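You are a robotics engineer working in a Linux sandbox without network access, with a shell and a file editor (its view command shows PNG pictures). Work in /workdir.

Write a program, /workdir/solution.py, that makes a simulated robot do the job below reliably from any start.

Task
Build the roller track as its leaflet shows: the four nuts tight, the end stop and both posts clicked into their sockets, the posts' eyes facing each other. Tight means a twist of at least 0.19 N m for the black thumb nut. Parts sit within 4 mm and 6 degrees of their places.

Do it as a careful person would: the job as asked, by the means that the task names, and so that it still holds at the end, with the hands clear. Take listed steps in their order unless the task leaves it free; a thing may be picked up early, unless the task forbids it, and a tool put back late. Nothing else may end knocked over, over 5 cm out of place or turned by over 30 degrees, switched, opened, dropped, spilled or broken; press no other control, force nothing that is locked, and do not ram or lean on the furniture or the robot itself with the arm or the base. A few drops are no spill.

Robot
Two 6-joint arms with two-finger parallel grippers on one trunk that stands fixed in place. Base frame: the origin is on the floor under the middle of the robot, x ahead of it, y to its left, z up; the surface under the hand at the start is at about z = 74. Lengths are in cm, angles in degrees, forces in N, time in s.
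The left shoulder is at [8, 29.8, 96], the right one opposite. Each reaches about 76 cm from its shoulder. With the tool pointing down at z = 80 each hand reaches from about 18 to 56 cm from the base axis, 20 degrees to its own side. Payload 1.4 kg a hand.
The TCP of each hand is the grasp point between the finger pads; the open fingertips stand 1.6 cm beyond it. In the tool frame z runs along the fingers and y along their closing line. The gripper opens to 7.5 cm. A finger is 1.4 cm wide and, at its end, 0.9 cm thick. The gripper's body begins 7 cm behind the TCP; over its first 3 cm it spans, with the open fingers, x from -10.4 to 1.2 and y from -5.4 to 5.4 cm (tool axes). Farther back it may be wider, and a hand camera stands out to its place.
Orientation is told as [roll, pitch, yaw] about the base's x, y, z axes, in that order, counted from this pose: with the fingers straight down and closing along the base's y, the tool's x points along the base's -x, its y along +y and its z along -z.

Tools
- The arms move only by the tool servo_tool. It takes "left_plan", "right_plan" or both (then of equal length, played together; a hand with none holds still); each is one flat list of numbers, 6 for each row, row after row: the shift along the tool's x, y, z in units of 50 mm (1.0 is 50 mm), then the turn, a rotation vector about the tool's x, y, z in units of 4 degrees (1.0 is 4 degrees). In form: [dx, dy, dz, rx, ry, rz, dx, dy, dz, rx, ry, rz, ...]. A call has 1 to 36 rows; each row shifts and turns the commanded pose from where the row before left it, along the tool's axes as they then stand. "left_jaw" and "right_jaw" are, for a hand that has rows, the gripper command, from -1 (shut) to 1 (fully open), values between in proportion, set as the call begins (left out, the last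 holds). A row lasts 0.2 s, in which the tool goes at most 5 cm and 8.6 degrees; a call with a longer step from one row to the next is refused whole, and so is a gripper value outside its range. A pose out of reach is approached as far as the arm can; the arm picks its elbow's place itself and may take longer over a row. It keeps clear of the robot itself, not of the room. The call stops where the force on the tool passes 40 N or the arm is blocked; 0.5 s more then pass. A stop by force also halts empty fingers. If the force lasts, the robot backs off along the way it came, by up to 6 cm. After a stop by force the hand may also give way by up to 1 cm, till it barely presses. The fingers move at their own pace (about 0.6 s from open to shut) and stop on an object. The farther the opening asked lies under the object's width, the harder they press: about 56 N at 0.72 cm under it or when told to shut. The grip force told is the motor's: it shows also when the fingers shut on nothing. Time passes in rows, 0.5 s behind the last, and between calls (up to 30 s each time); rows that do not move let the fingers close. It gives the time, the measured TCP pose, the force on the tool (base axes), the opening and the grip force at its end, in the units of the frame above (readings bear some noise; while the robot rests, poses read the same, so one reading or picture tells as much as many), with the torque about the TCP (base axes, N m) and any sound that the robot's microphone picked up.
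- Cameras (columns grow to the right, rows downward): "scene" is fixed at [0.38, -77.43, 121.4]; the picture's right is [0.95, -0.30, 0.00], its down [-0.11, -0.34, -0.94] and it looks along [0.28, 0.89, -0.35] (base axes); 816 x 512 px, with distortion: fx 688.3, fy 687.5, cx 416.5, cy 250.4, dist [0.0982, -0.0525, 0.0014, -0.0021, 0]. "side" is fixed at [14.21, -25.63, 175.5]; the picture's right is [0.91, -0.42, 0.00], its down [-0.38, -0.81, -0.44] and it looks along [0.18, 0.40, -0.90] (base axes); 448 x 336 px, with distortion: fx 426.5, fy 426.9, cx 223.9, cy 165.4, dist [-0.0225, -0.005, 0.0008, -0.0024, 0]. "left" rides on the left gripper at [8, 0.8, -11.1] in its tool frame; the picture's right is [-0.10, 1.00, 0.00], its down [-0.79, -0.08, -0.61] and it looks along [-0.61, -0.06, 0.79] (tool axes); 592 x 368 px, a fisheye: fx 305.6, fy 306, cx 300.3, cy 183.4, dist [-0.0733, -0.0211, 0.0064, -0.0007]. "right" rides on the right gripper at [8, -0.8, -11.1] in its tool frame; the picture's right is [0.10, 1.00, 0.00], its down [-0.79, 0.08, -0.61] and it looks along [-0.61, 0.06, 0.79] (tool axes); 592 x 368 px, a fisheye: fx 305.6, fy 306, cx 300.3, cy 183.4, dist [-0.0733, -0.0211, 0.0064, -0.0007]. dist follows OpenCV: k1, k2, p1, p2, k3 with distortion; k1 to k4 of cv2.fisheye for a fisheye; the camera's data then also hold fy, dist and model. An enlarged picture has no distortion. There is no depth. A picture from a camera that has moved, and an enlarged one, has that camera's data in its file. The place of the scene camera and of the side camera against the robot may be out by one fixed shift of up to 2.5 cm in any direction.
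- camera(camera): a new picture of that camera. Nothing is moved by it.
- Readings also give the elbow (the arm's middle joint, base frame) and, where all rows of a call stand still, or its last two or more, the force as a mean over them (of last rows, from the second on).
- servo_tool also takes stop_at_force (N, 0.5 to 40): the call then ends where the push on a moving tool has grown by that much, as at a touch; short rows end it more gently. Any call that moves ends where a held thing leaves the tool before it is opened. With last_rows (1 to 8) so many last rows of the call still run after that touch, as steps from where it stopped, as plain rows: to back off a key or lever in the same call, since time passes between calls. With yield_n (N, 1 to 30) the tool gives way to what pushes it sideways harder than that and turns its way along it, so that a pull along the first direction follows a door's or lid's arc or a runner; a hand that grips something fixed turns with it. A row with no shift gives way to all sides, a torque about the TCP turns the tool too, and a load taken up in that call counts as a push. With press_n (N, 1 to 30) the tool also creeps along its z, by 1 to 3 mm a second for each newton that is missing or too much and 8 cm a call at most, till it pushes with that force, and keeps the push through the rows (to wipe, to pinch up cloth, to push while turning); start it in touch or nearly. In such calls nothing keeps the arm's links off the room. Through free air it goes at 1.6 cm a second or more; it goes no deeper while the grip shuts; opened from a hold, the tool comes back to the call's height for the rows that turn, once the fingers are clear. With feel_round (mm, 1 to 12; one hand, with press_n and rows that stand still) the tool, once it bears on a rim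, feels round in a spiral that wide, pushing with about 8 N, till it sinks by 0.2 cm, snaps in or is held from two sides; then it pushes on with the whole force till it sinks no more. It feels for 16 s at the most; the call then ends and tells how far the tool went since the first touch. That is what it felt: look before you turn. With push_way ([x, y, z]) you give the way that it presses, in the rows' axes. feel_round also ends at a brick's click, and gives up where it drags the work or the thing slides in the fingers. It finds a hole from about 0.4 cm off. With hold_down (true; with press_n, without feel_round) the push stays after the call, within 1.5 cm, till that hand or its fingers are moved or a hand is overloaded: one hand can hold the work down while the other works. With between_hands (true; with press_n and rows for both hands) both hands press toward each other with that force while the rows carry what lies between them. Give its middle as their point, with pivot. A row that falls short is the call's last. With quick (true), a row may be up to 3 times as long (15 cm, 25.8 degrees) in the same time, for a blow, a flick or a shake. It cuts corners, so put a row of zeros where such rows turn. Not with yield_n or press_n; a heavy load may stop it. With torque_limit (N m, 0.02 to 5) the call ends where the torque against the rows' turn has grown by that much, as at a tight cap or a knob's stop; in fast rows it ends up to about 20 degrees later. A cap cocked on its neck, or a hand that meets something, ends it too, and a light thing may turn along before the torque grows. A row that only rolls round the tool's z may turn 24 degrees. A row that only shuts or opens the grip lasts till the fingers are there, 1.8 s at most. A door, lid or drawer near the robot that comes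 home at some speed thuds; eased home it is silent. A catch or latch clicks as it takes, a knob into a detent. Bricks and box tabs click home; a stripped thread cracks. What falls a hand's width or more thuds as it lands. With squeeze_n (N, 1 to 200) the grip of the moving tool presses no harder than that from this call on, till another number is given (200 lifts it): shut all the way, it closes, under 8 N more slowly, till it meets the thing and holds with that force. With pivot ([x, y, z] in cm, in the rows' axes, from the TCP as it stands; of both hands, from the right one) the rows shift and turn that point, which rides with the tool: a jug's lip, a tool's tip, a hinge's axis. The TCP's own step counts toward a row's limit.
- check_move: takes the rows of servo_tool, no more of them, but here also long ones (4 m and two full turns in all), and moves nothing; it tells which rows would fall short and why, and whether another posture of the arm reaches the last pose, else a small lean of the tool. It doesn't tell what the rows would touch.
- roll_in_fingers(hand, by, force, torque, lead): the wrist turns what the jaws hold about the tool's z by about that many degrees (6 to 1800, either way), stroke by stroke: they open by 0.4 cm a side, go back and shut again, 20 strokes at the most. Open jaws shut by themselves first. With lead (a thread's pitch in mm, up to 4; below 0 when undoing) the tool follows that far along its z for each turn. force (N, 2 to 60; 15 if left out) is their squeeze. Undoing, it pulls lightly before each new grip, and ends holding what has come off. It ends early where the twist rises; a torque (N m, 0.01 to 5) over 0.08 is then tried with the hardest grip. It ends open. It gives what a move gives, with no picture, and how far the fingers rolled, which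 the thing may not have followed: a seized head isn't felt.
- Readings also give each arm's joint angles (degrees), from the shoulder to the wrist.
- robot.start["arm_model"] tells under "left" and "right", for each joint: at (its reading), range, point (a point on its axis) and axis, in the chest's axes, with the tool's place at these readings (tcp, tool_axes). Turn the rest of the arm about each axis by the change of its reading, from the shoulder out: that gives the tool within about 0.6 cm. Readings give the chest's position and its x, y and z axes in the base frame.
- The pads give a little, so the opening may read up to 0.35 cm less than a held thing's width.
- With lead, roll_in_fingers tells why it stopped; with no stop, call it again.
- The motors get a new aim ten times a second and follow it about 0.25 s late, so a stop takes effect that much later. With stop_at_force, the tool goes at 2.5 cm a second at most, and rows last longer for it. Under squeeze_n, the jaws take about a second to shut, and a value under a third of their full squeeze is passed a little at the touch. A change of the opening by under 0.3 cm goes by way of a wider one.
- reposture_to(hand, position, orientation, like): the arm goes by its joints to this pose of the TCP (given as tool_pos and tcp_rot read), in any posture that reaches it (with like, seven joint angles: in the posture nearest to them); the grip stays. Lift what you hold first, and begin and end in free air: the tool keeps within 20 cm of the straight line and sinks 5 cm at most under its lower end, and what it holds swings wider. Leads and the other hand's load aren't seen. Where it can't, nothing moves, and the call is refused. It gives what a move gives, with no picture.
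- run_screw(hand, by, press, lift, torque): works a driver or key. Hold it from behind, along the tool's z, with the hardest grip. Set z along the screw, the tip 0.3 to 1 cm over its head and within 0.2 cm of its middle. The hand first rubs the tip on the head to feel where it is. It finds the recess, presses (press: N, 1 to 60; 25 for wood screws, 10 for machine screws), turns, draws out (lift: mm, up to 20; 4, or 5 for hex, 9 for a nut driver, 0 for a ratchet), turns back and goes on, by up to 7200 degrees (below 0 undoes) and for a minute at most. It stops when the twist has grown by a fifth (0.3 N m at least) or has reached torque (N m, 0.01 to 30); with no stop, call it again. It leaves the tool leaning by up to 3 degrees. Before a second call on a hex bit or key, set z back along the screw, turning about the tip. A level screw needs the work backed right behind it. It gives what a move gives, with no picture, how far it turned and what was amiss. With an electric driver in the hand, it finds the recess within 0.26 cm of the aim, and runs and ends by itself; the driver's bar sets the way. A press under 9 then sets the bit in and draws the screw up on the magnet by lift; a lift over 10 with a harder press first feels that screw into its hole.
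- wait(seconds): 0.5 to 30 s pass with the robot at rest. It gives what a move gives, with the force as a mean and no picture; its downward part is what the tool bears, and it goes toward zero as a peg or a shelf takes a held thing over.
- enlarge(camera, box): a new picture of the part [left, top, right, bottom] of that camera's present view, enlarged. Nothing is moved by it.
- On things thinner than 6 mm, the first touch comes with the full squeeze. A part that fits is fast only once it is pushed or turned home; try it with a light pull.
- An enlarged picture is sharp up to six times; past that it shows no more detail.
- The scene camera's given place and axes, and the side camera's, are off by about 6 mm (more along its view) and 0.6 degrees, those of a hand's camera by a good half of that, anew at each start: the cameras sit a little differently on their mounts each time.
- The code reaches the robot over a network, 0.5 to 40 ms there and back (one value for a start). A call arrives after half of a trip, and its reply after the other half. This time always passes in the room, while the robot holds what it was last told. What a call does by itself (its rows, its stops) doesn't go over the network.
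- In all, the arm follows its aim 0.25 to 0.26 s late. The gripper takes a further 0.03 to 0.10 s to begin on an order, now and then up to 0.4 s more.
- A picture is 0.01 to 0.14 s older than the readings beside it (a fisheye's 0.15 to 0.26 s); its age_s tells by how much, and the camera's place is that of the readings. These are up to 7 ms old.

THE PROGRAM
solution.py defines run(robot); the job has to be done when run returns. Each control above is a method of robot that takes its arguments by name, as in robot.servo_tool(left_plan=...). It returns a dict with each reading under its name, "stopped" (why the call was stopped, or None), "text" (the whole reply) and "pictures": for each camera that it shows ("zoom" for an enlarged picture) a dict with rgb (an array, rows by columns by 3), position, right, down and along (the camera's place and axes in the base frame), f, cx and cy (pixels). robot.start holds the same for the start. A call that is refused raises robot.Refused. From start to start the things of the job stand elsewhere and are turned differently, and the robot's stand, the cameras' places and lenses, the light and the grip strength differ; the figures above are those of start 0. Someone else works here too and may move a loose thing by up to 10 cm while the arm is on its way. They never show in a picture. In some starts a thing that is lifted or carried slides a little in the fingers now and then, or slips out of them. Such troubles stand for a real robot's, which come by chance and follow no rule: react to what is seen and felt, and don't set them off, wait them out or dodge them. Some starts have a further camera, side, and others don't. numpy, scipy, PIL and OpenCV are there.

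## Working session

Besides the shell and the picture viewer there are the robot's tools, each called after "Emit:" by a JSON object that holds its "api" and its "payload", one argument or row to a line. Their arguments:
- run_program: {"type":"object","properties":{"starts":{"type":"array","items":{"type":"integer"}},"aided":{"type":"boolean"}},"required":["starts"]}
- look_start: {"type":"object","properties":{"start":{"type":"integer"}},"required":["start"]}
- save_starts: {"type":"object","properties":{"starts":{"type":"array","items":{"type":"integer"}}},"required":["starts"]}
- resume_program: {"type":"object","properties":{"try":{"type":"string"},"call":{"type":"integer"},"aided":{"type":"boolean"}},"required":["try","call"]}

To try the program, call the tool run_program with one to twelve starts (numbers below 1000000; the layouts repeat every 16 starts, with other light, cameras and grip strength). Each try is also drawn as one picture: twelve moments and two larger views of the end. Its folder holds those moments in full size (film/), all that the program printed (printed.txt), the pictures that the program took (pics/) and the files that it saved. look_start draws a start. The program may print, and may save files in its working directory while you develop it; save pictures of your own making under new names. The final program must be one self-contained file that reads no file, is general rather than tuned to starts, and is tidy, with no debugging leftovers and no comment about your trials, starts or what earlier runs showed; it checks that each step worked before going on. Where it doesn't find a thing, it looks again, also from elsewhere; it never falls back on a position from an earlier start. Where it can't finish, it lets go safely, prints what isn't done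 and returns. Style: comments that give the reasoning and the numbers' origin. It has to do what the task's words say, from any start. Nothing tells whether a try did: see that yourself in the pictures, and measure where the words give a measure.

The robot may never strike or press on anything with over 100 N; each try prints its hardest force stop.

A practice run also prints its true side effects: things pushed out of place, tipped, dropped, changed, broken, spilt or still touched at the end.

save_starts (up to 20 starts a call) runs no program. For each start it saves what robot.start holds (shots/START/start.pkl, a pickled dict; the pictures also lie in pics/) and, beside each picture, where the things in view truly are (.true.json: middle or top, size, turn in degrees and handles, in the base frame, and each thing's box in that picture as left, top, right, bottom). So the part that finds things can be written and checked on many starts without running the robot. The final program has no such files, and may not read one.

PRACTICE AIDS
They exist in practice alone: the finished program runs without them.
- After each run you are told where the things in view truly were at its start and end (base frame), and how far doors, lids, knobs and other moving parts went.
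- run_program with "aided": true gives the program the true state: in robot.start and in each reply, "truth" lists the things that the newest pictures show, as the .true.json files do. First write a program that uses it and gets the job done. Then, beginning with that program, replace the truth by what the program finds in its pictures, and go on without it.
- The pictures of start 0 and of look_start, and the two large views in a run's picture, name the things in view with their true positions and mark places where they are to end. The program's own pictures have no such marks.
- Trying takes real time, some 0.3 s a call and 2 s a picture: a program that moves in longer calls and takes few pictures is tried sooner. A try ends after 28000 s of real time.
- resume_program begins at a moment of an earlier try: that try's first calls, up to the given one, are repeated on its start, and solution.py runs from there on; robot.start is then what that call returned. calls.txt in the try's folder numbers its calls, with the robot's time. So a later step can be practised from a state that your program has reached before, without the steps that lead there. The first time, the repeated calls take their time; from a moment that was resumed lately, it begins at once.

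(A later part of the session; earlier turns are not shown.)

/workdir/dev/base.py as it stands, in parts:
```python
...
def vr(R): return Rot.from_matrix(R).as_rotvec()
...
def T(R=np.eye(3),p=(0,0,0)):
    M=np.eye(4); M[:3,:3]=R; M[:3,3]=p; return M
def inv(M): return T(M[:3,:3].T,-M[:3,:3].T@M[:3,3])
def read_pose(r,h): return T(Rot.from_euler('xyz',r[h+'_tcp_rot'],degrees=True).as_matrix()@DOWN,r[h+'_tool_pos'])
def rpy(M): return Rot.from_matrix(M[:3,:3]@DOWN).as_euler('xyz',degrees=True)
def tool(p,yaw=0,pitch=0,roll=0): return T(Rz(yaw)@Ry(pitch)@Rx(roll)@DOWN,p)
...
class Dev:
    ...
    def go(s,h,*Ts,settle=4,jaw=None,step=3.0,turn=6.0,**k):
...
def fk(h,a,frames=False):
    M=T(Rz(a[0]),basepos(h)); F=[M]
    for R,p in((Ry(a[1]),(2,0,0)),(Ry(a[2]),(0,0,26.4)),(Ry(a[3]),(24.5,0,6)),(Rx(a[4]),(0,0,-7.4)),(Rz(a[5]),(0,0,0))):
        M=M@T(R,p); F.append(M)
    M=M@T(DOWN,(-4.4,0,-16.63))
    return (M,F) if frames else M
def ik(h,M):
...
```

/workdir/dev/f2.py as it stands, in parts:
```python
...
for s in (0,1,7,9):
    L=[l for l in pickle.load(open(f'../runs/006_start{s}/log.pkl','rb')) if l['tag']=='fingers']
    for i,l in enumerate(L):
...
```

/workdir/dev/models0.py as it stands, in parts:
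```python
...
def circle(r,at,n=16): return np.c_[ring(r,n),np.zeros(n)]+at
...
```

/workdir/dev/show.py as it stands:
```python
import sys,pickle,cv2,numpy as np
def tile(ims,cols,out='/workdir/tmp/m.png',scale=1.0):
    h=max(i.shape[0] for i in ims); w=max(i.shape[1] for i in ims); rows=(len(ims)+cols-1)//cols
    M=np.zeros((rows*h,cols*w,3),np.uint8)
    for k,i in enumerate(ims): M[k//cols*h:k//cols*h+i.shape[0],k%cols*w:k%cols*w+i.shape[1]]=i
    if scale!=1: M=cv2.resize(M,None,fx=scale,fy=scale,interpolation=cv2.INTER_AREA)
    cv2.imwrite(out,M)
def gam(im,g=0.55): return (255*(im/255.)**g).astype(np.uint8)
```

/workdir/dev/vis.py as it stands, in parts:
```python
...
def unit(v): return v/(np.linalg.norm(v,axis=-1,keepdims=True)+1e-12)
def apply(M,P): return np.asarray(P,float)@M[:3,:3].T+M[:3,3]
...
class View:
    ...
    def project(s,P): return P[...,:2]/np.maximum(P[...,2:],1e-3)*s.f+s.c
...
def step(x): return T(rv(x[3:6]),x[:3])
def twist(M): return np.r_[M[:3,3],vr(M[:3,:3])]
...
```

View /workdir/tmp/m.png

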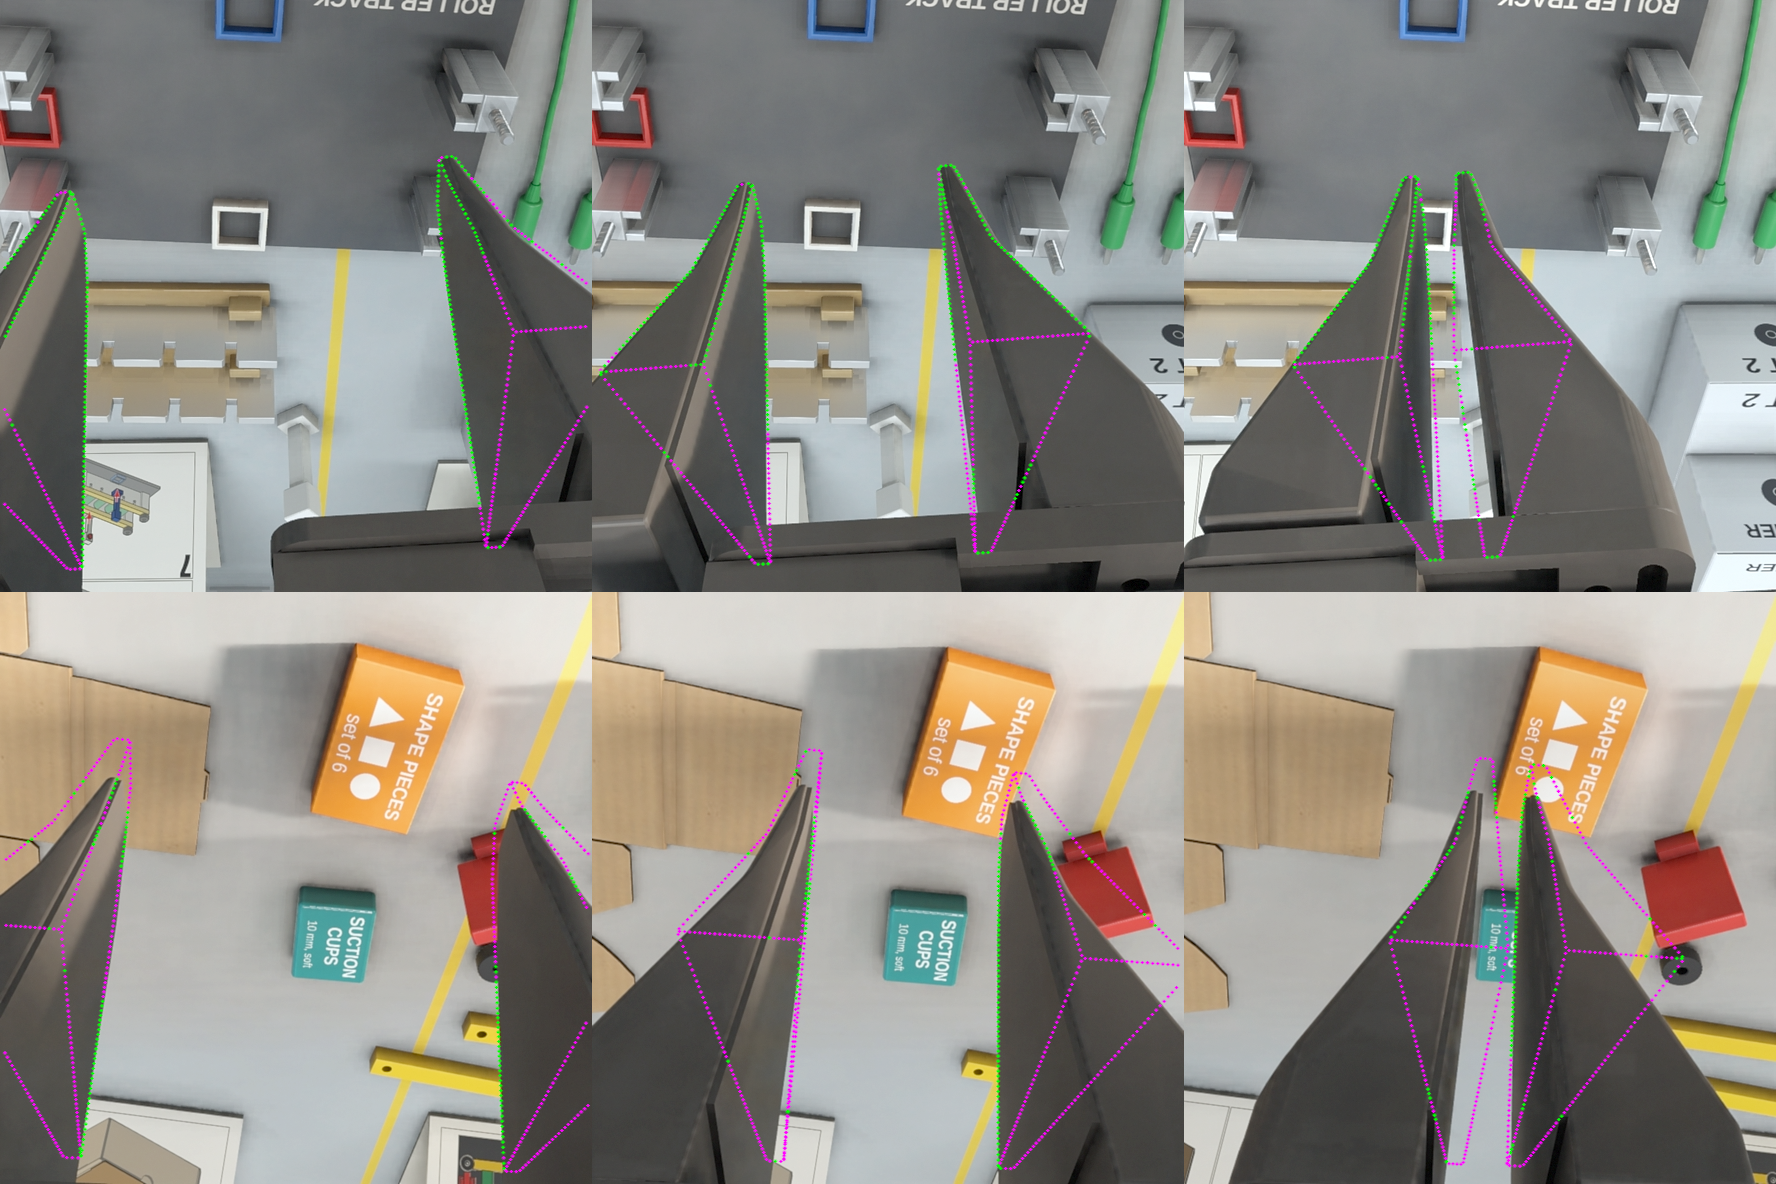

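```bash
cd /workdir/dev && cat > f3.py <<'EOF'
from vis import *
from show import *
from scipy.optimize import least_squares
np.set_printoptions(suppress=True,precision=3,linewidth=200)
# outline of +y finger: near-outer chain, tip, far-inner chain
W0=np.array([[0.95,2.1,-5.3],[0.75,0.72,-1.45],[0.62,0.40,0.7],[0.55,0.26,1.5],[0.55,0.03,1.55],[-0.45,0,1.5],[-1.3,0,0.7],[-2.75,0,-1.4],[-4.2,0,-3.5]])
def wire(W,w,side,N=(16,12,6,3,0,6,10,10)):
    P=[];D=[]
    for a,b,n in zip(W,W[1:],N):
        for t in (np.arange(n)+.5)/max(n,1): P.append(a+t*(b-a)); D.append(unit(b-a))
    return (np.array(P)+[0,w/2,0])*[1,side,1],np.array(D)*[1,side,1]*side
def pts(V,C,W,w):
    P,D=[np.vstack(x) for x in zip(wire(W[0],w,1),wire(W[1],w,-1))]; M=inv(C); px=V.project(apply(M,P)); al=unit(V.project(apply(M,P+.01*D))-px)
    return px,al[:,::-1]*[1,-1],al
def edges(V,px,n,al,r):
    o=np.arange(-r-1,r+2); prof=0
    for k in(-1.5,0,1.5): prof=prof+cv2.remap(np.ascontiguousarray(V.lab[...,0]),((px+k*al)[:,None]+o[:,None]*n[:,None]).astype(np.float32),None,cv2.INTER_LINEAR,borderMode=cv2.BORDER_REPLICATE)/3
    g=SG*(prof[:,2:]-prof[:,:-2])/2; k=np.clip(g.argmax(1),1,g.shape[1]-2); i=np.arange(len(k)); a,b,c=g[i,k-1],g[i,k],g[i,k+1]
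    off=o[1:-1][k]+np.clip((a-c)/np.minimum(2*(a-2*b+c),-1e-6),-.5,.5)
    return px+off[:,None]*n,(b>3)&(px>5).all(1)&(px<586).all(1)
SG=-1
views=[];cams=[]
for s in (0,1,7,9):
    L=[l for l in pickle.load(open(f'../runs/006_start{s}/log.pkl','rb')) if l['tag']=='fingers']
    for i,l in enumerate(L):
        h=l['hand']; V=View(l['pic']); C=inv(read_pose(l['r'],h))@V.told
        if i%3==0: cams.append(C)
        views.append((V,len(cams)-1,l['r'][h+'_width']))
c0=[c.copy() for c in cams]; W=np.array([W0,W0])
for c in range(len(cams)):
    sc=0; g=np.arange(-72,73,3); S=np.stack(np.meshgrid(g,g),-1).reshape(-1,2)
    for V,ci,w in views:
        if ci!=c: continue
        Lb=cv2.GaussianBlur(V.lab[...,0],(0,0),3); G=np.stack(np.gradient(Lb)[::-1],-1); px,n,al=pts(V,cams[c],W,w)
        q=np.clip(np.round(px[None]+S[:,None]).astype(int),0,591); sc=sc+np.clip(SG*np.sum(G[q[...,1],q[...,0]]*n,-1),0,3).mean(1); f=V.f
    s=S[sc.argmax()]; cams[c]=cams[c]@T(p=(-s[0]/f*14,-s[1]/f*14,0)); print(c,s,sc.max())
for it,r in enumerate((20,12,8,6,4,4,3)):
    obs=[]
    for V,ci,w in views:
        px,n,al=pts(V,cams[ci],W,w); obs.append((n,*edges(V,px,n,al,r)))
    def unpack(x): return [c@step(x[6*i:6*i+6]) for i,c in enumerate(cams)],W+(x[48:].reshape(1,-1,3) if it>1 else 0)
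    def res(x):
        cs,Wn=unpack(x); R=[(np.sum((pts(V,cs[ci],Wn,w)[0]-e)*n,1)*ok) for (V,ci,w),(n,e,ok) in zip(views,obs)]
        R+=[twist(inv(a)@b)/np.repeat([.3,.007],3)*2 for a,b in zip(c0,cs)]+[(Wn[0]-W0).ravel()/0.1]
        return np.concatenate(R)
    o=least_squares(res,np.zeros(48+W0.size),loss='soft_l1',f_scale=1.0,x_scale=np.r_[np.tile(np.repeat([.1,.005],3),8),np.full(W0.size,.1)],max_nfev=8)
    cams,W=unpack(o.x); print(r,np.median(np.abs(o.fun[o.fun!=0])))
print(W[0].round(2).tolist())
for a,b in zip(c0,cams): print(b[:3,3]-a[:3,3],np.degrees(vr(b[:3,:3]@a[:3,:3].T)))
ims=[]
for V,ci,w in views[6:12]:
    im=gam(V.rgb[:,:,::-1],.7).copy()
    for p in pts(V,cams[ci],W,w)[0]: cv2.circle(im,tuple(np.round(p*8).astype(int)),10,(0,0,255),-1,cv2.LINE_AA,3)
    ims.append(im[100:560])
tile(ims,3)
pickle.dump((W,cams),open('../tmp/fing.pkl','wb'))
EOF
OMP_NUM_THREADS=1 python3 f3.py
```

```text
0 [  3 -15] 7.089252727289102
1 [ -6 -18] 6.453438454641136
2 [-6 15] 5.022437878546202
3 [-18  36] 5.755261611642837
4 [12 21] 6.487867053731144
5 [ 3 30] 4.9061093401269344
6 [-21  -6] 4.473576387778729
7 [ 6 15] 5.634093037228421
20 1.1151952828533687
12 1.0910995986911394
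8 0.22914738115876485
6 0.19372278832878165
4 0.16677201717655005
4 0.1684398683429516
3 0.16509907302880608
[[0.65, 2.4, -5.26], [0.63, 0.77, -1.34], [0.62, 0.36, 1.0], [0.65, 0.25, 1.39], [0.6, 0.04, 1.35], [-0.34, -0.01, 1.39], [-1.65, 0.0, 0.08], [-2.86, 0.08, -1.27], [-4.63, 0.2, -3.25]]
[-0.178 -0.138 -0.087] [-0.054 -0.085 -0.333]
[-0.03   0.075 -0.663] [-0.174  0.062  0.085]
[ 0.416  0.169 -0.499] [-0.056  0.101  0.169]
[0.403 0.32  0.504] [-0.145  0.242  0.472]
[ 0.483 -0.167  0.026] [ 0.034 -0.246  0.025]
[ 0.833 -0.147 -0.569] [-0.001  0.129  0.144]
[-0.324  0.294  0.581] [ 0.215 -0.354 -0.071]
[ 0.424 -0.119 -0.384] [ 0.428  0.016 -0.09 ]
```

View /workdir/tmp/m.png

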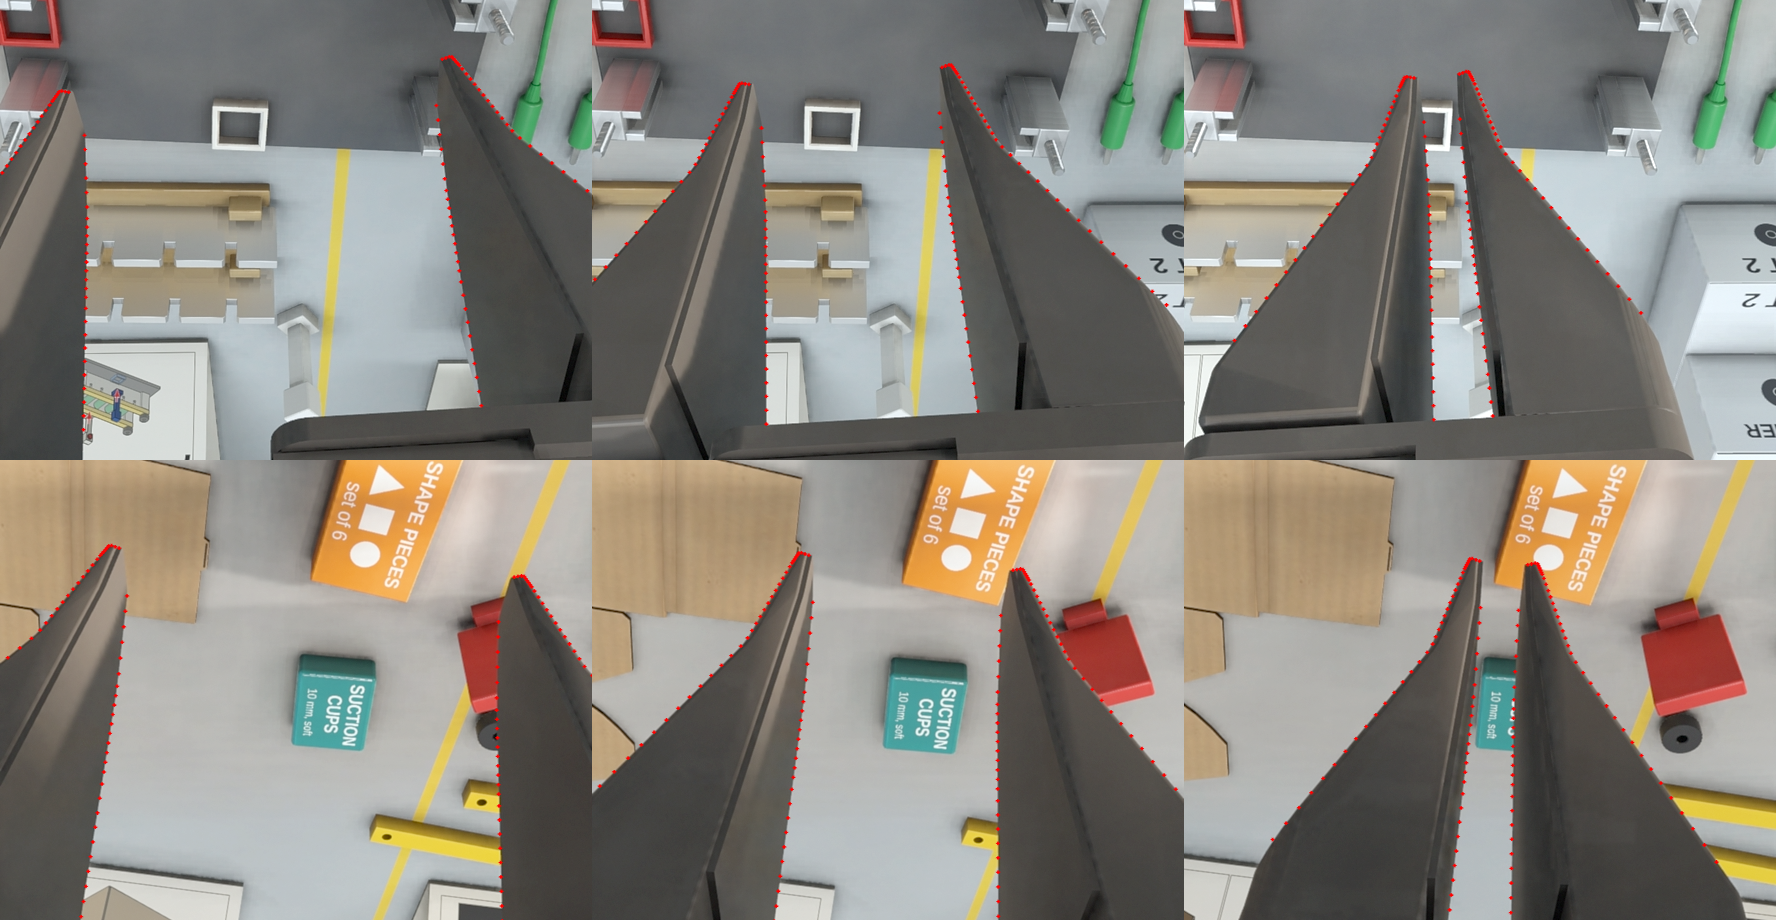

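```bash
cd /workdir/dev && python3 -c "
import pickle,numpy as np
np.set_printoptions(suppress=True,precision=2,linewidth=200)
for s in (0,7):
    R=pickle.load(open(f'../runs/006_start{s}/fric.pkl','rb'))
    c=np.array([r[0] for r in R]); q=np.array([r[2] for r in R]); j=np.array([r[1] for r in R])
    print(s,'ik-reading mean',(q-j).mean(0),'sd',(q-j).std(0))
    for k in (1,3,5):
        print('j',k+1,'dq ',np.diff(q[:,k])[:18]); print('    c-q',(c-q)[1:19,k])
"; cat ../runs/006_start0/calls.txt | tail -3 | cut -c1-600
```

```text
0 ik-reading mean [-0.   -0.02  0.01 -0.01 -0.01  0.  ] sd [0.04 0.05 0.07 0.05 0.05 0.04]
j 2 dq  [ 0.32 -0.08  0.12 -0.07  0.02 -0.12  0.12  0.18 -0.35 -0.09  0.59 -0.1   0.18 -0.12  0.12 -0.53 -0.45  0.36]
    c-q [ 0.11 -0.28  0.11 -0.2  -0.34 -0.19  0.06  0.09  0.07 -0.46 -0.06 -0.74  0.13 -0.31 -0.05 -0.39 -0.13  0.1 ]
j 4 dq  [-0.3  -0.    1.03 -0.73  0.51  0.39 -0.96 -0.7   0.54  0.   -1.07  0.12  0.15  1.83 -0.93 -0.39 -0.01  0.36]
    c-q [-0.51 -0.08  0.57 -0.53  0.13  0.5   0.02  0.01  0.99  0.04 -0.26  0.33  0.73  0.45 -0.24 -0.38 -0.28  0.48]
j 6 dq  [-0.22 -0.19 -0.02  0.08  0.01  0.33  0.73 -0.21 -0.9   0.1   0.17  0.23 -0.67  1.11 -0.1   0.06  0.   -0.54]
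    c-q [-0.18 -0.28  0.28  0.1   0.19  0.79  0.42 -0.42 -0.57 -0.34  0.24  0.21 -0.74  0.38 -0.04 -0.13 -0.43 -0.22]
7 ik-reading mean [-0.01 -0.    0.01 -0.01 -0.   -0.  ] sd [0.03 0.04 0.05 0.05 0.04 0.05]
j 2 dq  [ 0.66 -0.13  0.08 -0.07 -0.07 -0.06  0.28 -0.09 -0.13 -0.64  0.78 -0.47  0.8  -0.15  0.09 -0.46 -0.36  0.16]
    c-q [-0.04 -0.38  0.05 -0.26 -0.31 -0.22 -0.14  0.16 -0.07 -0.05  0.16 -0.14  0.1  -0.29 -0.   -0.4  -0.24  0.18]
j 4 dq  [-0.27  0.02  1.05 -0.94  0.57  0.73 -0.76 -1.19  1.08 -0.33 -1.08  0.04  0.34  1.77 -1.02 -0.52  0.06  0.24]
    c-q [-0.48 -0.07  0.56 -0.34  0.26  0.29 -0.4   0.07  0.51 -0.11 -0.4   0.26  0.47  0.24 -0.36 -0.37 -0.34  0.53]
j 6 dq  [-0.08 -0.02  0.02  0.01  0.06  0.61  0.24 -0.47 -0.66 -0.02  0.04  0.2  -0.7   1.33 -0.1   0.    0.01 -0.36]
    c-q [-0.29 -0.55 -0.04 -0.15 -0.1   0.22  0.33 -0.24 -0.64 -0.3   0.42  0.42 -0.5   0.39 -0.03 -0.07 -0.38 -0.35]
59 89.6 s servo_tool
60 90.9 s servo_tool
61 92.2 s servo_tool
```

```bash
cd /workdir && cat > solution.py <<'EOF'
import sys; sys.path.insert(0,'/workdir/dev')
from base import *
def run(robot):
    d=Dev(robot); h='right'; rng=np.random.default_rng(0); out={}
    a0=ik(h,tool([38,-25,92],30)); d.go(h,fk(h,a0),settle=5)
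    def seq(As):
        rows=[]
        for a in As:
            M=fk(h,a); e=inv(d.cmd[h])@M; d.cmd[h]=M; rows+=list(e[:3,3]/5)+list(np.degrees(vr(e[:3,:3]))/4)
        d.r=robot.servo_tool(right_plan=[float(x) for x in rows]); return now()
    now=lambda:ik(h,read_pose(d.r,h))-a0
    B=np.array([.15,.3,.35,.55,.45,.55])
    out['ramp']=[(s*B,seq([a0+s*B]*2),d.r['right_ft_force']) for s in np.r_[0:3:.3,3:-3:-.3,-3:0.1:.3]]
    out['creep']=[]
    for s in (4,3.2):
        out['creep'].append((s*B,seq([a0+s*B])))
        for t in (.5,.5,1,2,4): d.r=robot.wait(seconds=t); out['creep'].append((s*B,now()))
    out['dither']=[]
    for n in (2,1):
      for i in range(6):
        x=rng.normal(size=6)*B*2
        out['dither'].append((x,seq([a0+x+B*A*(-1)**k for k,A in enumerate(np.linspace(1.7,.5,8)*(1 if n==2 else 1.5)) for _ in range(n)]+[a0+x]*2)))
    out['pulse']=[]
    for i in range(8):
        x=rng.normal(size=6)*B*2; q=now(); lead=np.sign(x-q)*B*.6; rec=[]
        for k in range(5):
            q=seq([a0+x+lead]*3+[a0+x]); rec.append(q-x); e=x-q
            lead=np.where(np.abs(e)<.06,0,np.where(e*lead>0,lead+e,np.sign(e)*B*.6))
        out['pulse'].append(rec)
    pickle.dump(out,open('fric.pkl','wb'))
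EOF
```

```text
(no output)
```

Emit:
{"api": "run_program", "payload": {
  "starts": [0,7,9]
}}

```text
start 0: the program ran to its end; ended at 159 s after 106 calls; force stops 0; side effects: none; picture: runs/007_start0/film.png
truly, at the start (base frame, cm): track bed middle [31.3, 27.6, 77.9], turned -95.0 degrees; notched side plate middle [50.4, 30.7, 77.1], turned -111.0 degrees; guide rail middle [50.0, -5.5, 74.6], turned -90.0 degrees; notched side plate middle [55.3, 28.8, 77.1], turned -111.0 degrees; guide rail middle [57.3, 5.8, 74.6], turned -96.0 degrees; track roller middle [29.3, 6.5, 76.0], turned -90.0 degrees; track roller middle [29.3, 2.9, 76.0], turned -90.0 degrees; track roller middle [29.3, -0.7, 76.0], turned -90.0 degrees; track roller middle [29.3, -4.3, 76.0], turned -90.0 degrees; track roller middle [29.3, -7.9, 76.0], turned -90.0 degrees; black thumb nut middle [39.8, 8.9, 74.7], turned 82.0 degrees; black thumb nut middle [39.9, -10.7, 74.7], turned -100.0 degrees; black thumb nut middle [21.8, -5.5, 74.7], turned -131.0 degrees; black thumb nut middle [42.1, -16.2, 74.7], turned -91.0 degrees; light sender middle [45.4, 6.0, 78.2], turned 102.0 degrees; reflector post middle [43.0, -2.4, 78.2], turned -102.0 degrees
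truly, at the end (base frame, cm): track bed middle [31.3, 27.6, 77.9], turned -95.0 degrees; notched side plate middle [50.4, 30.7, 77.1], turned -111.0 degrees; guide rail middle [50.0, -5.5, 74.6], turned -90.0 degrees; notched side plate middle [55.3, 28.8, 77.1], turned -111.0 degrees; guide rail middle [57.3, 5.8, 74.6], turned -96.0 degrees; track roller middle [29.3, 6.5, 76.0], turned -90.0 degrees; track roller middle [29.3, 2.9, 76.0], turned -90.0 degrees; track roller middle [29.3, -0.7, 76.0], turned -90.0 degrees; track roller middle [29.3, -4.3, 76.0], turned -90.0 degrees; track roller middle [29.3, -7.9, 76.0], turned -90.0 degrees; black thumb nut middle [39.8, 8.9, 74.7], turned 82.0 degrees; black thumb nut middle [39.9, -10.7, 74.7], turned -100.0 degrees; black thumb nut middle [21.8, -5.5, 74.7], turned -131.0 degrees; black thumb nut middle [42.1, -16.2, 74.7], turned -91.0 degrees; light sender middle [45.4, 6.0, 78.2], turned 102.0 degrees; reflector post middle [43.0, -2.4, 78.2], turned -102.0 degrees

start 7: the program ran to its end; ended at 158 s after 106 calls; force stops 0; side effects: none; picture: runs/007_start7/film.png
truly, at the start (base frame, cm): track bed middle [32.1, 19.2, 77.9], turned -85.0 degrees; notched side plate middle [45.1, 19.0, 77.1], turned -88.0 degrees; guide rail middle [52.2, -9.0, 74.6], turned -83.0 degrees; notched side plate middle [50.3, 19.2, 77.1], turned -88.0 degrees; guide rail middle [58.2, -6.2, 74.6], turned -84.0 degrees; track roller middle [26.8, -1.4, 76.0], turned -92.0 degrees; track roller middle [26.7, -5.0, 76.0], turned -92.0 degrees; track roller middle [26.6, -8.6, 76.0], turned -92.0 degrees; track roller middle [26.5, -12.2, 76.0], turned -92.0 degrees; track roller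 middle [26.3, -15.8, 76.0], turned -92.0 degrees; black thumb nut middle [55.9, 30.0, 74.7], turned -93.0 degrees; black thumb nut middle [38.1, 0.0, 74.7], turned -168.0 degrees; black thumb nut middle [34.6, -16.8, 74.7], turned 29.0 degrees; black thumb nut middle [45.3, -13.1, 74.7], turned 173.0 degrees; light sender middle [43.4, 2.0, 78.2], turned 156.0 degrees; reflector post middle [57.0, 11.5, 78.2], turned -95.0 degrees
truly, at the end (base frame, cm): track bed middle [32.1, 19.2, 77.9], turned -85.0 degrees; notched side plate middle [45.1, 19.0, 77.1], turned -88.0 degrees; guide rail middle [52.2, -9.0, 74.6], turned -83.0 degrees; notched side plate middle [50.3, 19.2, 77.1], turned -88.0 degrees; guide rail middle [58.2, -6.2, 74.6], turned -84.0 degrees; track roller middle [26.8, -1.4, 76.0], turned -92.0 degrees; track roller middle [26.7, -5.0, 76.0], turned -92.0 degrees; track roller middle [26.6, -8.6, 76.0], turned -92.0 degrees; track roller middle [26.5, -12.2, 76.0], turned -92.0 degrees; track roller middle [26.3, -15.8, 76.0], turned -92.0 degrees; black thumb nut middle [55.9, 30.0, 74.7], turned -93.0 degrees; black thumb nut middle [38.1, 0.0, 74.7], turned -168.0 degrees; black thumb nut middle [34.6, -16.8, 74.7], turned 29.0 degrees; black thumb nut middle [45.3, -13.1, 74.7], turned 173.0 degrees; light sender middle [43.4, 2.0, 78.2], turned 156.0 degrees; reflector post middle [57.0, 11.5, 78.2], turned -95.0 degrees

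start 9: the program ran to its end; ended at 160 s after 106 calls; force stops 0; side effects: none; picture: runs/007_start9/film.png
truly, at the start (base frame, cm): track bed middle [37.8, 10.5, 77.9], turned -96.0 degrees; notched side plate middle [50.8, 20.1, 77.1], turned -88.0 degrees; guide rail middle [57.8, -12.7, 74.6], turned -93.0 degrees; notched side plate middle [56.0, 20.3, 77.1], turned -88.0 degrees; guide rail middle [61.9, -16.5, 74.6], turned -89.0 degrees; track roller middle [34.9, -9.6, 76.0], turned -91.0 degrees; track roller middle [34.9, -13.2, 76.0], turned -91.0 degrees; track roller middle [34.8, -16.8, 76.0], turned -91.0 degrees; track roller middle [34.7, -20.4, 76.0], turned -91.0 degrees; track roller middle [34.7, -24.0, 76.0], turned -91.0 degrees; black thumb nut middle [54.9, 3.4, 74.7], turned 102.0 degrees; black thumb nut middle [50.5, -4.1, 74.7], turned 51.0 degrees; black thumb nut middle [27.2, -8.2, 74.7], turned -176.0 degrees; black thumb nut middle [57.7, -31.7, 74.7], turned 152.0 degrees; light sender middle [44.2, -22.5, 78.2], turned 92.0 degrees; reflector post middle [48.7, -28.4, 78.2], turned -112.0 degrees
truly, at the end (base frame, cm): track bed middle [37.8, 10.5, 77.9], turned -96.0 degrees; notched side plate middle [50.8, 20.1, 77.1], turned -88.0 degrees; guide rail middle [57.8, -12.7, 74.6], turned -93.0 degrees; notched side plate middle [56.0, 20.3, 77.1], turned -88.0 degrees; guide rail middle [61.9, -16.5, 74.6], turned -89.0 degrees; track roller middle [34.9, -9.6, 76.0], turned -91.0 degrees; track roller middle [34.9, -13.2, 76.0], turned -91.0 degrees; track roller middle [34.8, -16.8, 76.0], turned -91.0 degrees; track roller middle [34.7, -20.4, 76.0], turned -91.0 degrees; track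 roller middle [34.7, -24.0, 76.0], turned -91.0 degrees; black thumb nut middle [54.9, 3.4, 74.7], turned 102.0 degrees; black thumb nut middle [50.5, -4.1, 74.7], turned 51.0 degrees; black thumb nut middle [27.2, -8.2, 74.7], turned -176.0 degrees; black thumb nut middle [57.7, -31.7, 74.7], turned 152.0 degrees; light sender middle [44.2, -22.5, 78.2], turned 92.0 degrees; reflector post middle [48.7, -28.4, 78.2], turned -112.0 degrees
```

```bash
cd /workdir/dev && cat > plot.py <<'EOF'
import numpy as np,cv2
COL=[(200,0,0),(0,140,0),(0,0,220),(180,0,180),(0,150,200),(120,120,0),(0,0,0),(128,128,128)]
def plot(series,title='',size=(300,240),dots=True):
    im=np.full((size[1],size[0],3),255,np.uint8); X=np.concatenate([np.ravel(s[0]) for s in series]); Y=np.concatenate([np.ravel(s[1]) for s in series])
    x0,x1,y0,y1=X.min(),X.max()+1e-9,Y.min(),Y.max()+1e-9
    f=lambda x,y:(int(8+(x-x0)/(x1-x0)*(size[0]-16)),int(size[1]-8-(y-y0)/(y1-y0)*(size[1]-30)))
    cv2.line(im,f(x0,0),f(x1,0),(200,200,200)); cv2.line(im,f(0,y0),f(0,y1),(200,200,200))
    for k,(x,y) in enumerate(series):
        P=[f(a,b) for a,b in zip(x,y)]; cv2.polylines(im,[np.array(P)],False,COL[k%8],1,cv2.LINE_AA)
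        if dots:
            for p in P: cv2.circle(im,p,2,COL[k%8],-1)
    cv2.putText(im,f'{title} x {x0:.3g}..{x1:.3g} y {y0:.3g}..{y1:.3g}',(3,13),0,.38,(0,0,0),1,cv2.LINE_AA); cv2.rectangle(im,(0,0),(size[0]-1,size[1]-1),(0,0,0)); return im
EOF
python3 -c "
from plot import *; from show import *
np.set_printoptions(suppress=True,precision=2,linewidth=200)
O=[pickle.load(open(f'../runs/007_start{s}/fric.pkl','rb')) for s in (0,7,9)]
ims=[plot([(np.array([r[0][k] for r in o['ramp']]),np.array([r[1][k]-r[0][k] for r in o['ramp']])) for o in O],f'j{k+1} q-c') for k in range(6)]
tile(ims,3)
print(np.array([r[1]-r[0] for r in O[0]['creep']]))
for o in O:
    D=np.array([r[1]-r[0] for r in o['dither']]); print('dither2',D[:6].mean(0),D[:6].std(0),'dither1',D[6:].mean(0),D[6:].std(0))
P=np.array([o['pulse'] for o in O]); print(np.sqrt((P**2).mean((0,1))))
"
```

```text
[[ 0.24  0.11 -0.59 -0.34 -0.79 -1.07]
 [ 0.23  0.14 -0.6   0.06 -0.54 -0.76]
 [ 0.23  0.14 -0.6   0.06 -0.54 -0.76]
 [ 0.24  0.13 -0.56  0.03 -0.53 -0.78]
 [ 0.26  0.2  -0.62  0.11 -0.57 -0.8 ]
 [ 0.28  0.18 -0.56  0.08 -0.57 -0.72]
 [ 0.17  0.35 -0.31  0.39 -0.23 -0.35]
 [ 0.21  0.31 -0.25  0.37 -0.24 -0.28]
 [ 0.21  0.31 -0.25  0.37 -0.24 -0.28]
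 [ 0.21  0.29 -0.22  0.36 -0.24 -0.29]
 [ 0.21  0.29 -0.22  0.36 -0.24 -0.29]
 [ 0.21  0.26 -0.2   0.37 -0.24 -0.29]]
dither2 [-0.07 -0.02  0.08 -0.07  0.03 -0.  ] [0.05 0.21 0.26 0.13 0.05 0.12] dither1 [-0.01 -0.02  0.11  0.12  0.09 -0.03] [0.11 0.13 0.25 0.13 0.19 0.17]
dither2 [-0.03  0.   -0.04  0.01 -0.03  0.03] [0.04 0.09 0.11 0.08 0.08 0.08] dither1 [-0.1  -0.07  0.01  0.12  0.12  0.16] [0.09 0.08 0.05 0.08 0.16 0.16]
dither2 [-0.07 -0.07  0.07  0.04  0.03 -0.02] [0.07 0.1  0.18 0.13 0.08 0.06] dither1 [-0.05 -0.09  0.16  0.06  0.04  0.1 ] [0.09 0.07 0.17 0.14 0.18 0.27]
[[0.11 0.15 0.21 0.21 0.17 0.26]
 [0.11 0.12 0.17 0.15 0.12 0.12]
 [0.09 0.12 0.22 0.11 0.1  0.12]
 [0.08 0.1  0.19 0.11 0.09 0.11]
 [0.07 0.09 0.2  0.14 0.11 0.1 ]]
```

View /workdir/tmp/m.png

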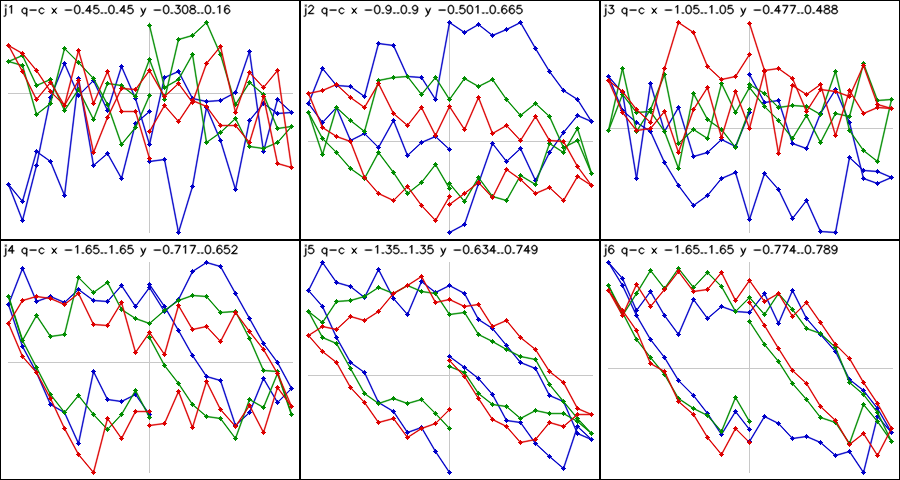

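```bash
cd /workdir && cat > solution.py <<'EOF'
import sys; sys.path.insert(0,'/workdir/dev')
from base import *
def run(robot):
    d=Dev(robot); h='right'; rng=np.random.default_rng(0); out={}
    M0=tool([38,-25,92],0); d.go(h,M0,settle=8)
    def rec(k):
        M=read_pose(d.r,h); C=d.cmd[h]; out.setdefault(k,[]).append(np.r_[C[:3,3]-M0[:3,3],M[:3,3]-C[:3,3],np.degrees(vr(M[:3,:3]@C[:3,:3].T)),d.r['right_ft_force']])
    for i in range(14): d.r=robot.servo_tool(right_plan=[0.]*12); rec('zero')
    for i in range(14): d.go(h,T(p=(0,.002,0))@d.cmd[h],settle=1); rec('tiny')
    for i in range(14): d.go(h,T(p=(0,.03,0))@d.cmd[h],settle=1); rec('y.03')
    for i in range(14): d.go(h,T(p=(0,0,-.1))@d.cmd[h],settle=4); rec('z.1')
    for i in range(10): d.go(h,T(p=(0,0,-.1))@d.cmd[h],settle=0,stop_at_force=30); rec('zslow')
    for i in range(10): d.go(h,T(p=(0,0,.1))@d.cmd[h],settle=0,press_n=None) if 0 else d.go(h,T(p=(0,0,.1))@d.cmd[h],settle=0); rec('zup')
    out['text']=d.r['text']
    for i in range(8):
        M=T(p=rng.normal(size=3)*.1)@M0; d.cmd[h]=M
        d.r=robot.reposture_to(hand=h,position=[float(x) for x in M[:3,3]],orientation=[float(x) for x in rpy(M)]); rec('repost')
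    out['text2']=d.r['text']
    pickle.dump(out,open('fric.pkl','wb'))
EOF
```

```text
(no output)
```

Emit:
{"api": "run_program", "payload": {
  "starts": [0]
}}

```text
start 0: the program ran to its end; ended at 86 s after 85 calls; force stops 0; side effects: none; picture: runs/008_start0/film.png
truly, at the start (base frame, cm): track bed middle [31.3, 27.6, 77.9], turned -95.0 degrees; notched side plate middle [50.4, 30.7, 77.1], turned -111.0 degrees; guide rail middle [50.0, -5.5, 74.6], turned -90.0 degrees; notched side plate middle [55.3, 28.8, 77.1], turned -111.0 degrees; guide rail middle [57.3, 5.8, 74.6], turned -96.0 degrees; track roller middle [29.3, 6.5, 76.0], turned -90.0 degrees; track roller middle [29.3, 2.9, 76.0], turned -90.0 degrees; track roller middle [29.3, -0.7, 76.0], turned -90.0 degrees; track roller middle [29.3, -4.3, 76.0], turned -90.0 degrees; track roller middle [29.3, -7.9, 76.0], turned -90.0 degrees; black thumb nut middle [39.8, 8.9, 74.7], turned 82.0 degrees; black thumb nut middle [39.9, -10.7, 74.7], turned -100.0 degrees; black thumb nut middle [21.8, -5.5, 74.7], turned -131.0 degrees; black thumb nut middle [42.1, -16.2, 74.7], turned -91.0 degrees; light sender middle [45.4, 6.0, 78.2], turned 102.0 degrees; reflector post middle [43.0, -2.4, 78.2], turned -102.0 degrees
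truly, at the end (base frame, cm): track bed middle [31.3, 27.6, 77.9], turned -95.0 degrees; notched side plate middle [50.4, 30.7, 77.1], turned -111.0 degrees; guide rail middle [50.0, -5.5, 74.6], turned -90.0 degrees; notched side plate middle [55.3, 28.8, 77.1], turned -111.0 degrees; guide rail middle [57.3, 5.8, 74.6], turned -96.0 degrees; track roller middle [29.3, 6.5, 76.0], turned -90.0 degrees; track roller middle [29.3, 2.9, 76.0], turned -90.0 degrees; track roller middle [29.3, -0.7, 76.0], turned -90.0 degrees; track roller middle [29.3, -4.3, 76.0], turned -90.0 degrees; track roller middle [29.3, -7.9, 76.0], turned -90.0 degrees; black thumb nut middle [39.8, 8.9, 74.7], turned 82.0 degrees; black thumb nut middle [39.9, -10.7, 74.7], turned -100.0 degrees; black thumb nut middle [21.8, -5.5, 74.7], turned -131.0 degrees; black thumb nut middle [42.1, -16.2, 74.7], turned -91.0 degrees; light sender middle [45.4, 6.0, 78.2], turned 102.0 degrees; reflector post middle [43.0, -2.4, 78.2], turned -102.0 degrees
```

```bash
cd /workdir/dev && python3 -c "
import pickle,numpy as np
np.set_printoptions(suppress=True,precision=2,linewidth=200)
O=pickle.load(open('../runs/008_start0/fric.pkl','rb'))
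for k,v in O.items():
    print(k); print(v if isinstance(v,str) else np.array(v)[:,3:9].T)
"; tail -9 ../runs/008_start0/calls.txt
```

```text
zero
[[-0.34 -0.34 -0.34 -0.33 -0.33 -0.33 -0.33 -0.33 -0.33 -0.33 -0.32 -0.32 -0.32 -0.32]
 [-0.08 -0.07 -0.07 -0.07 -0.07 -0.07 -0.07 -0.07 -0.07 -0.06 -0.06 -0.06 -0.06 -0.06]
 [ 0.2   0.2   0.2   0.2   0.2   0.2   0.19  0.19  0.19  0.19  0.19  0.19  0.19  0.19]
 [ 0.1   0.1   0.1   0.1   0.1   0.1   0.1   0.1   0.1   0.1   0.1  -0.   -0.   -0.  ]
 [ 0.3   0.3   0.3   0.3   0.3   0.3   0.3   0.2   0.2   0.2   0.2   0.2   0.2   0.2 ]
 [ 0.4   0.4   0.4   0.4   0.4   0.4   0.4   0.4   0.4   0.4   0.4   0.4   0.4   0.4 ]]
tiny
[[-0.32 -0.32 -0.32 -0.32 -0.32 -0.32 -0.32 -0.31 -0.31 -0.31 -0.31 -0.31 -0.31 -0.31]
 [-0.06 -0.06 -0.07 -0.07 -0.07 -0.07 -0.07 -0.08 -0.08 -0.08 -0.08 -0.08 -0.09 -0.09]
 [ 0.19  0.18  0.18  0.18  0.18  0.18  0.18  0.18  0.18  0.18  0.18  0.18  0.17  0.17]
 [-0.   -0.   -0.   -0.   -0.   -0.   -0.   -0.   -0.   -0.   -0.   -0.   -0.   -0.  ]
 [ 0.2   0.2   0.2   0.2   0.2   0.2   0.2   0.2   0.2   0.2   0.2   0.2   0.2   0.2 ]
 [ 0.4   0.4   0.4   0.4   0.4   0.4   0.4   0.4   0.4   0.4   0.4   0.4   0.4   0.4 ]]
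y.03
[[-0.3  -0.3  -0.22 -0.21 -0.13 -0.1  -0.11 -0.11 -0.1  -0.11 -0.13 -0.11 -0.11 -0.11]
 [-0.15 -0.14 -0.14 -0.14 -0.15 -0.17 -0.11 -0.14 -0.16 -0.14 -0.1  -0.07 -0.09  0.01]
 [ 0.16  0.16  0.12  0.02  0.09  0.05  0.05  0.05  0.05  0.07  0.06  0.07  0.07  0.06]
 [-0.   -0.   -0.   -0.    0.1  -0.   -0.   -0.   -0.   -0.   -0.    0.1  -0.    0.1 ]
 [ 0.2   0.2   0.1   0.2   0.1   0.1   0.1   0.1   0.1   0.1   0.1   0.1   0.1   0.1 ]
 [ 0.3   0.4   0.4   0.4   0.4   0.3   0.3   0.3   0.3   0.3   0.3   0.3   0.3   0.4 ]]
z.1
[[-0.11 -0.09 -0.12 -0.14 -0.15 -0.12 -0.15 -0.09 -0.14 -0.14 -0.09 -0.05 -0.07 -0.08]
 [ 0.02  0.1   0.02  0.02  0.03 -0.03  0.03 -0.02 -0.07 -0.07 -0.03 -0.02 -0.02  0.  ]
 [ 0.16  0.14  0.15  0.17  0.22  0.21  0.17  0.14  0.05  0.15  0.2   0.2   0.14  0.12]
 [ 0.1   0.1  -0.   -0.   -0.   -0.   -0.    0.   -0.   -0.   -0.   -0.   -0.   -0.  ]
 [ 0.1   0.    0.1   0.1   0.1   0.1   0.1   0.    0.2   0.2   0.1   0.1   0.2   0.2 ]
 [ 0.4   0.4   0.3   0.3   0.3   0.2   0.3   0.2   0.2   0.2   0.2   0.2   0.2   0.2 ]]
zslow
[[-0.05 -0.12 -0.07  0.01  0.04  0.04  0.05  0.   -0.15 -0.09]
 [-0.01 -0.05  0.02  0.03  0.04  0.06 -0.01  0.02 -0.02 -0.01]
 [ 0.17  0.12  0.15  0.13  0.21  0.22  0.22  0.19  0.09  0.09]
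 [-0.   -0.   -0.   -0.    0.    0.    0.   -0.   -0.   -0.  ]
 [ 0.2   0.2   0.2   0.1   0.    0.    0.    0.1   0.3   0.1 ]
 [ 0.2   0.1   0.3   0.2   0.2   0.3   0.2   0.2   0.2   0.2 ]]
zup
[[-0.05  0.04  0.05  0.03 -0.01 -0.01  0.    0.01  0.11  0.1 ]
 [-0.05 -0.01 -0.01 -0.02 -0.03 -0.03 -0.04  0.02  0.09  0.09]
 [-0.   -0.03 -0.02 -0.08 -0.18 -0.27 -0.21 -0.22 -0.12 -0.19]
 [ 0.    0.    0.    0.    0.    0.    0.    0.    0.    0.  ]
 [ 0.   -0.1  -0.1  -0.1   0.    0.    0.    0.   -0.1  -0.1 ]
 [ 0.1   0.2   0.2   0.1   0.1   0.1   0.1   0.2   0.3   0.3 ]]
text
clock: 79.6
left_tool_pos: [28.74, 27.43, 97.3]
left_tcp_rot: [0.4, -0.5, -0.5]
left_ft_force: [-0.9, 0.2, 1.0]
left_torque: [-0.01, 0.03, -0.01]
left_width: 7.52
left_grip_force: 0.3
left_joint angles: [5.8, -0.2, 0.0, 106.4, 73.4, 90.5, 5.3]
left_elbow: [7.86, 30.09, 122.56]
right_tool_pos: [38.1, -24.46, 90.41]
right_tcp_rot: [0.0, -0.1, 0.3]
right_ft_force: [2.1, 0.4, -0.8]
right_torque: [0.02, 0.0, 0.04]
right_width: 7.5
right_grip_force: 0.0
right_joint angles: [8.7, 23.0, 0.0, 94.2, 62.7, 90.0, 8.4]
right_elbow: [18.43, -28.17, 120.41]
right joints allow a turn about the tool's z of: [110.0, -130.0]
chest position: [0.01, 0.01, 95.98]
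chest axes: [[1.0, 0.0, 0.0], [0.0, 1.0, 0.0], [0.0, 0.0, 1.0]]
repost
[[ 0.18  0.01 -0.03  0.02 -0.02 -0.06  0.01  0.02]
 [ 0.13  0.14  0.07  0.15  0.14  0.15  0.1   0.16]
 [-0.3  -0.21 -0.09 -0.14 -0.08 -0.1   0.    0.  ]
 [ 0.1   0.   -0.    0.    0.    0.   -0.    0.1 ]
 [-0.3   0.1  -0.1   0.1   0.2   0.1  -0.3  -0.4 ]
 [-0.4  -0.4  -0.3  -0.4  -0.3  -0.3  -0.2  -0.4 ]]
text2
clock: 85.6
left_tool_pos: [28.74, 27.43, 97.3]
left_tcp_rot: [0.4, -0.5, -0.5]
left_ft_force: [-0.7, -0.7, -0.2]
left_torque: [0.01, 0.0, 0.04]
left_width: 7.52
left_grip_force: 0.0
left_joint angles: [5.8, -0.2, 0.0, 106.4, 73.4, 90.5, 5.3]
left_elbow: [7.86, 30.09, 122.56]
right_tool_pos: [38.16, -24.91, 92.04]
right_tcp_rot: [0.1, -0.4, -0.4]
right_ft_force: [-2.1, 0.0, -0.8]
right_torque: [0.02, 0.0, 0.02]
right_width: 7.5
right_grip_force: 0.0
right_joint angles: [7.9, 22.0, 0.0, 91.7, 65.8, 90.0, 8.3]
right_elbow: [17.91, -28.26, 120.36]
chest position: [0.01, 0.01, 95.98]
chest axes: [[1.0, 0.0, 0.0], [0.0, 1.0, 0.0], [0.0, 0.0, 1.0]]
77 79.6 s servo_tool
78 80.4 s reposture_to
79 81.1 s reposture_to
80 81.8 s reposture_to
81 82.6 s reposture_to
82 83.3 s reposture_to
83 84.1 s reposture_to
84 84.9 s reposture_to
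85 85.6 s reposture_to
```

```bash
cd /workdir/dev && ls ../shots/0 ../shots/0/pics && python3 -c "
import json,glob,numpy as np
j=json.load(open('../shots/0/pics/000_scene.true.json')); print(str(j)[:500])
for s in range(16):
    D={}
    for f in glob.glob(f'../shots/{s}/pics/*.true.json'):
        j=json.load(open(f)); j=j if isinstance(j,list) else j['things']
        for t in j: D[(t['name'],tuple(t['middle']))]=t
    o=''
    for key,ab in(('bed','B'),('plate','P'),('rail','R'),('sender','S'),('reflector','W'),('nut','N')):
        o+=' '+ab+' '+' '.join('(%.0f,%.0f%s)'%(m[0],m[1],'' if ab=='N' else ',%.0f'%[v for k,v in t.items() if 'turn' in k][0]) for (n,m),t in sorted(D.items()) if key in n)
    r=np.array([m for (n,m) in D if 'roller' in n]); print(s,o,'T(%.0f,%.0f)'%tuple(r.mean(0)[:2]))
"
```

```text
../shots/0:
pics
start.pkl

../shots/0/pics:
000_left.json
000_left.png
000_left.true.json
000_right.json
000_right.png
000_right.true.json
000_scene.json
000_scene.png
000_scene.true.json
000_side.json
000_side.png
000_side.true.json
{'time_s': 0.0, 'things': [{'name': 'track bed', 'centre': [31.3, 27.6, 77.9], 'size': [25.0, 16.0, 7.8], 'yaw': -95.0, 'tilt': 0, 'foot_top_z': [74.0, 81.8], 'box': [386, 214, 481, 310]}, {'name': 'notched side plate', 'centre': [50.4, 30.7, 77.1], 'size': [19.8, 0.6, 4.6], 'yaw': -111.0, 'tilt': 0, 'foot_top_z': [74.8, 79.4], 'box': [505, 215, 517, 275]}, {'name': 'guide rail', 'centre': [50.0, -5.5, 74.6], 'size': [23.6, 1.6, 1.2], 'yaw': -90.0, 'tilt': 0, 'foot_top_z': [74.0, 75.2], 'box': [Traceback (most recent call last):
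  File "<string>", line 8, in <module>
    for t in j: D[(t['name'],tuple(t['middle']))]=t
                                   ~^^^^^^^^^^
KeyError: 'middle'
```

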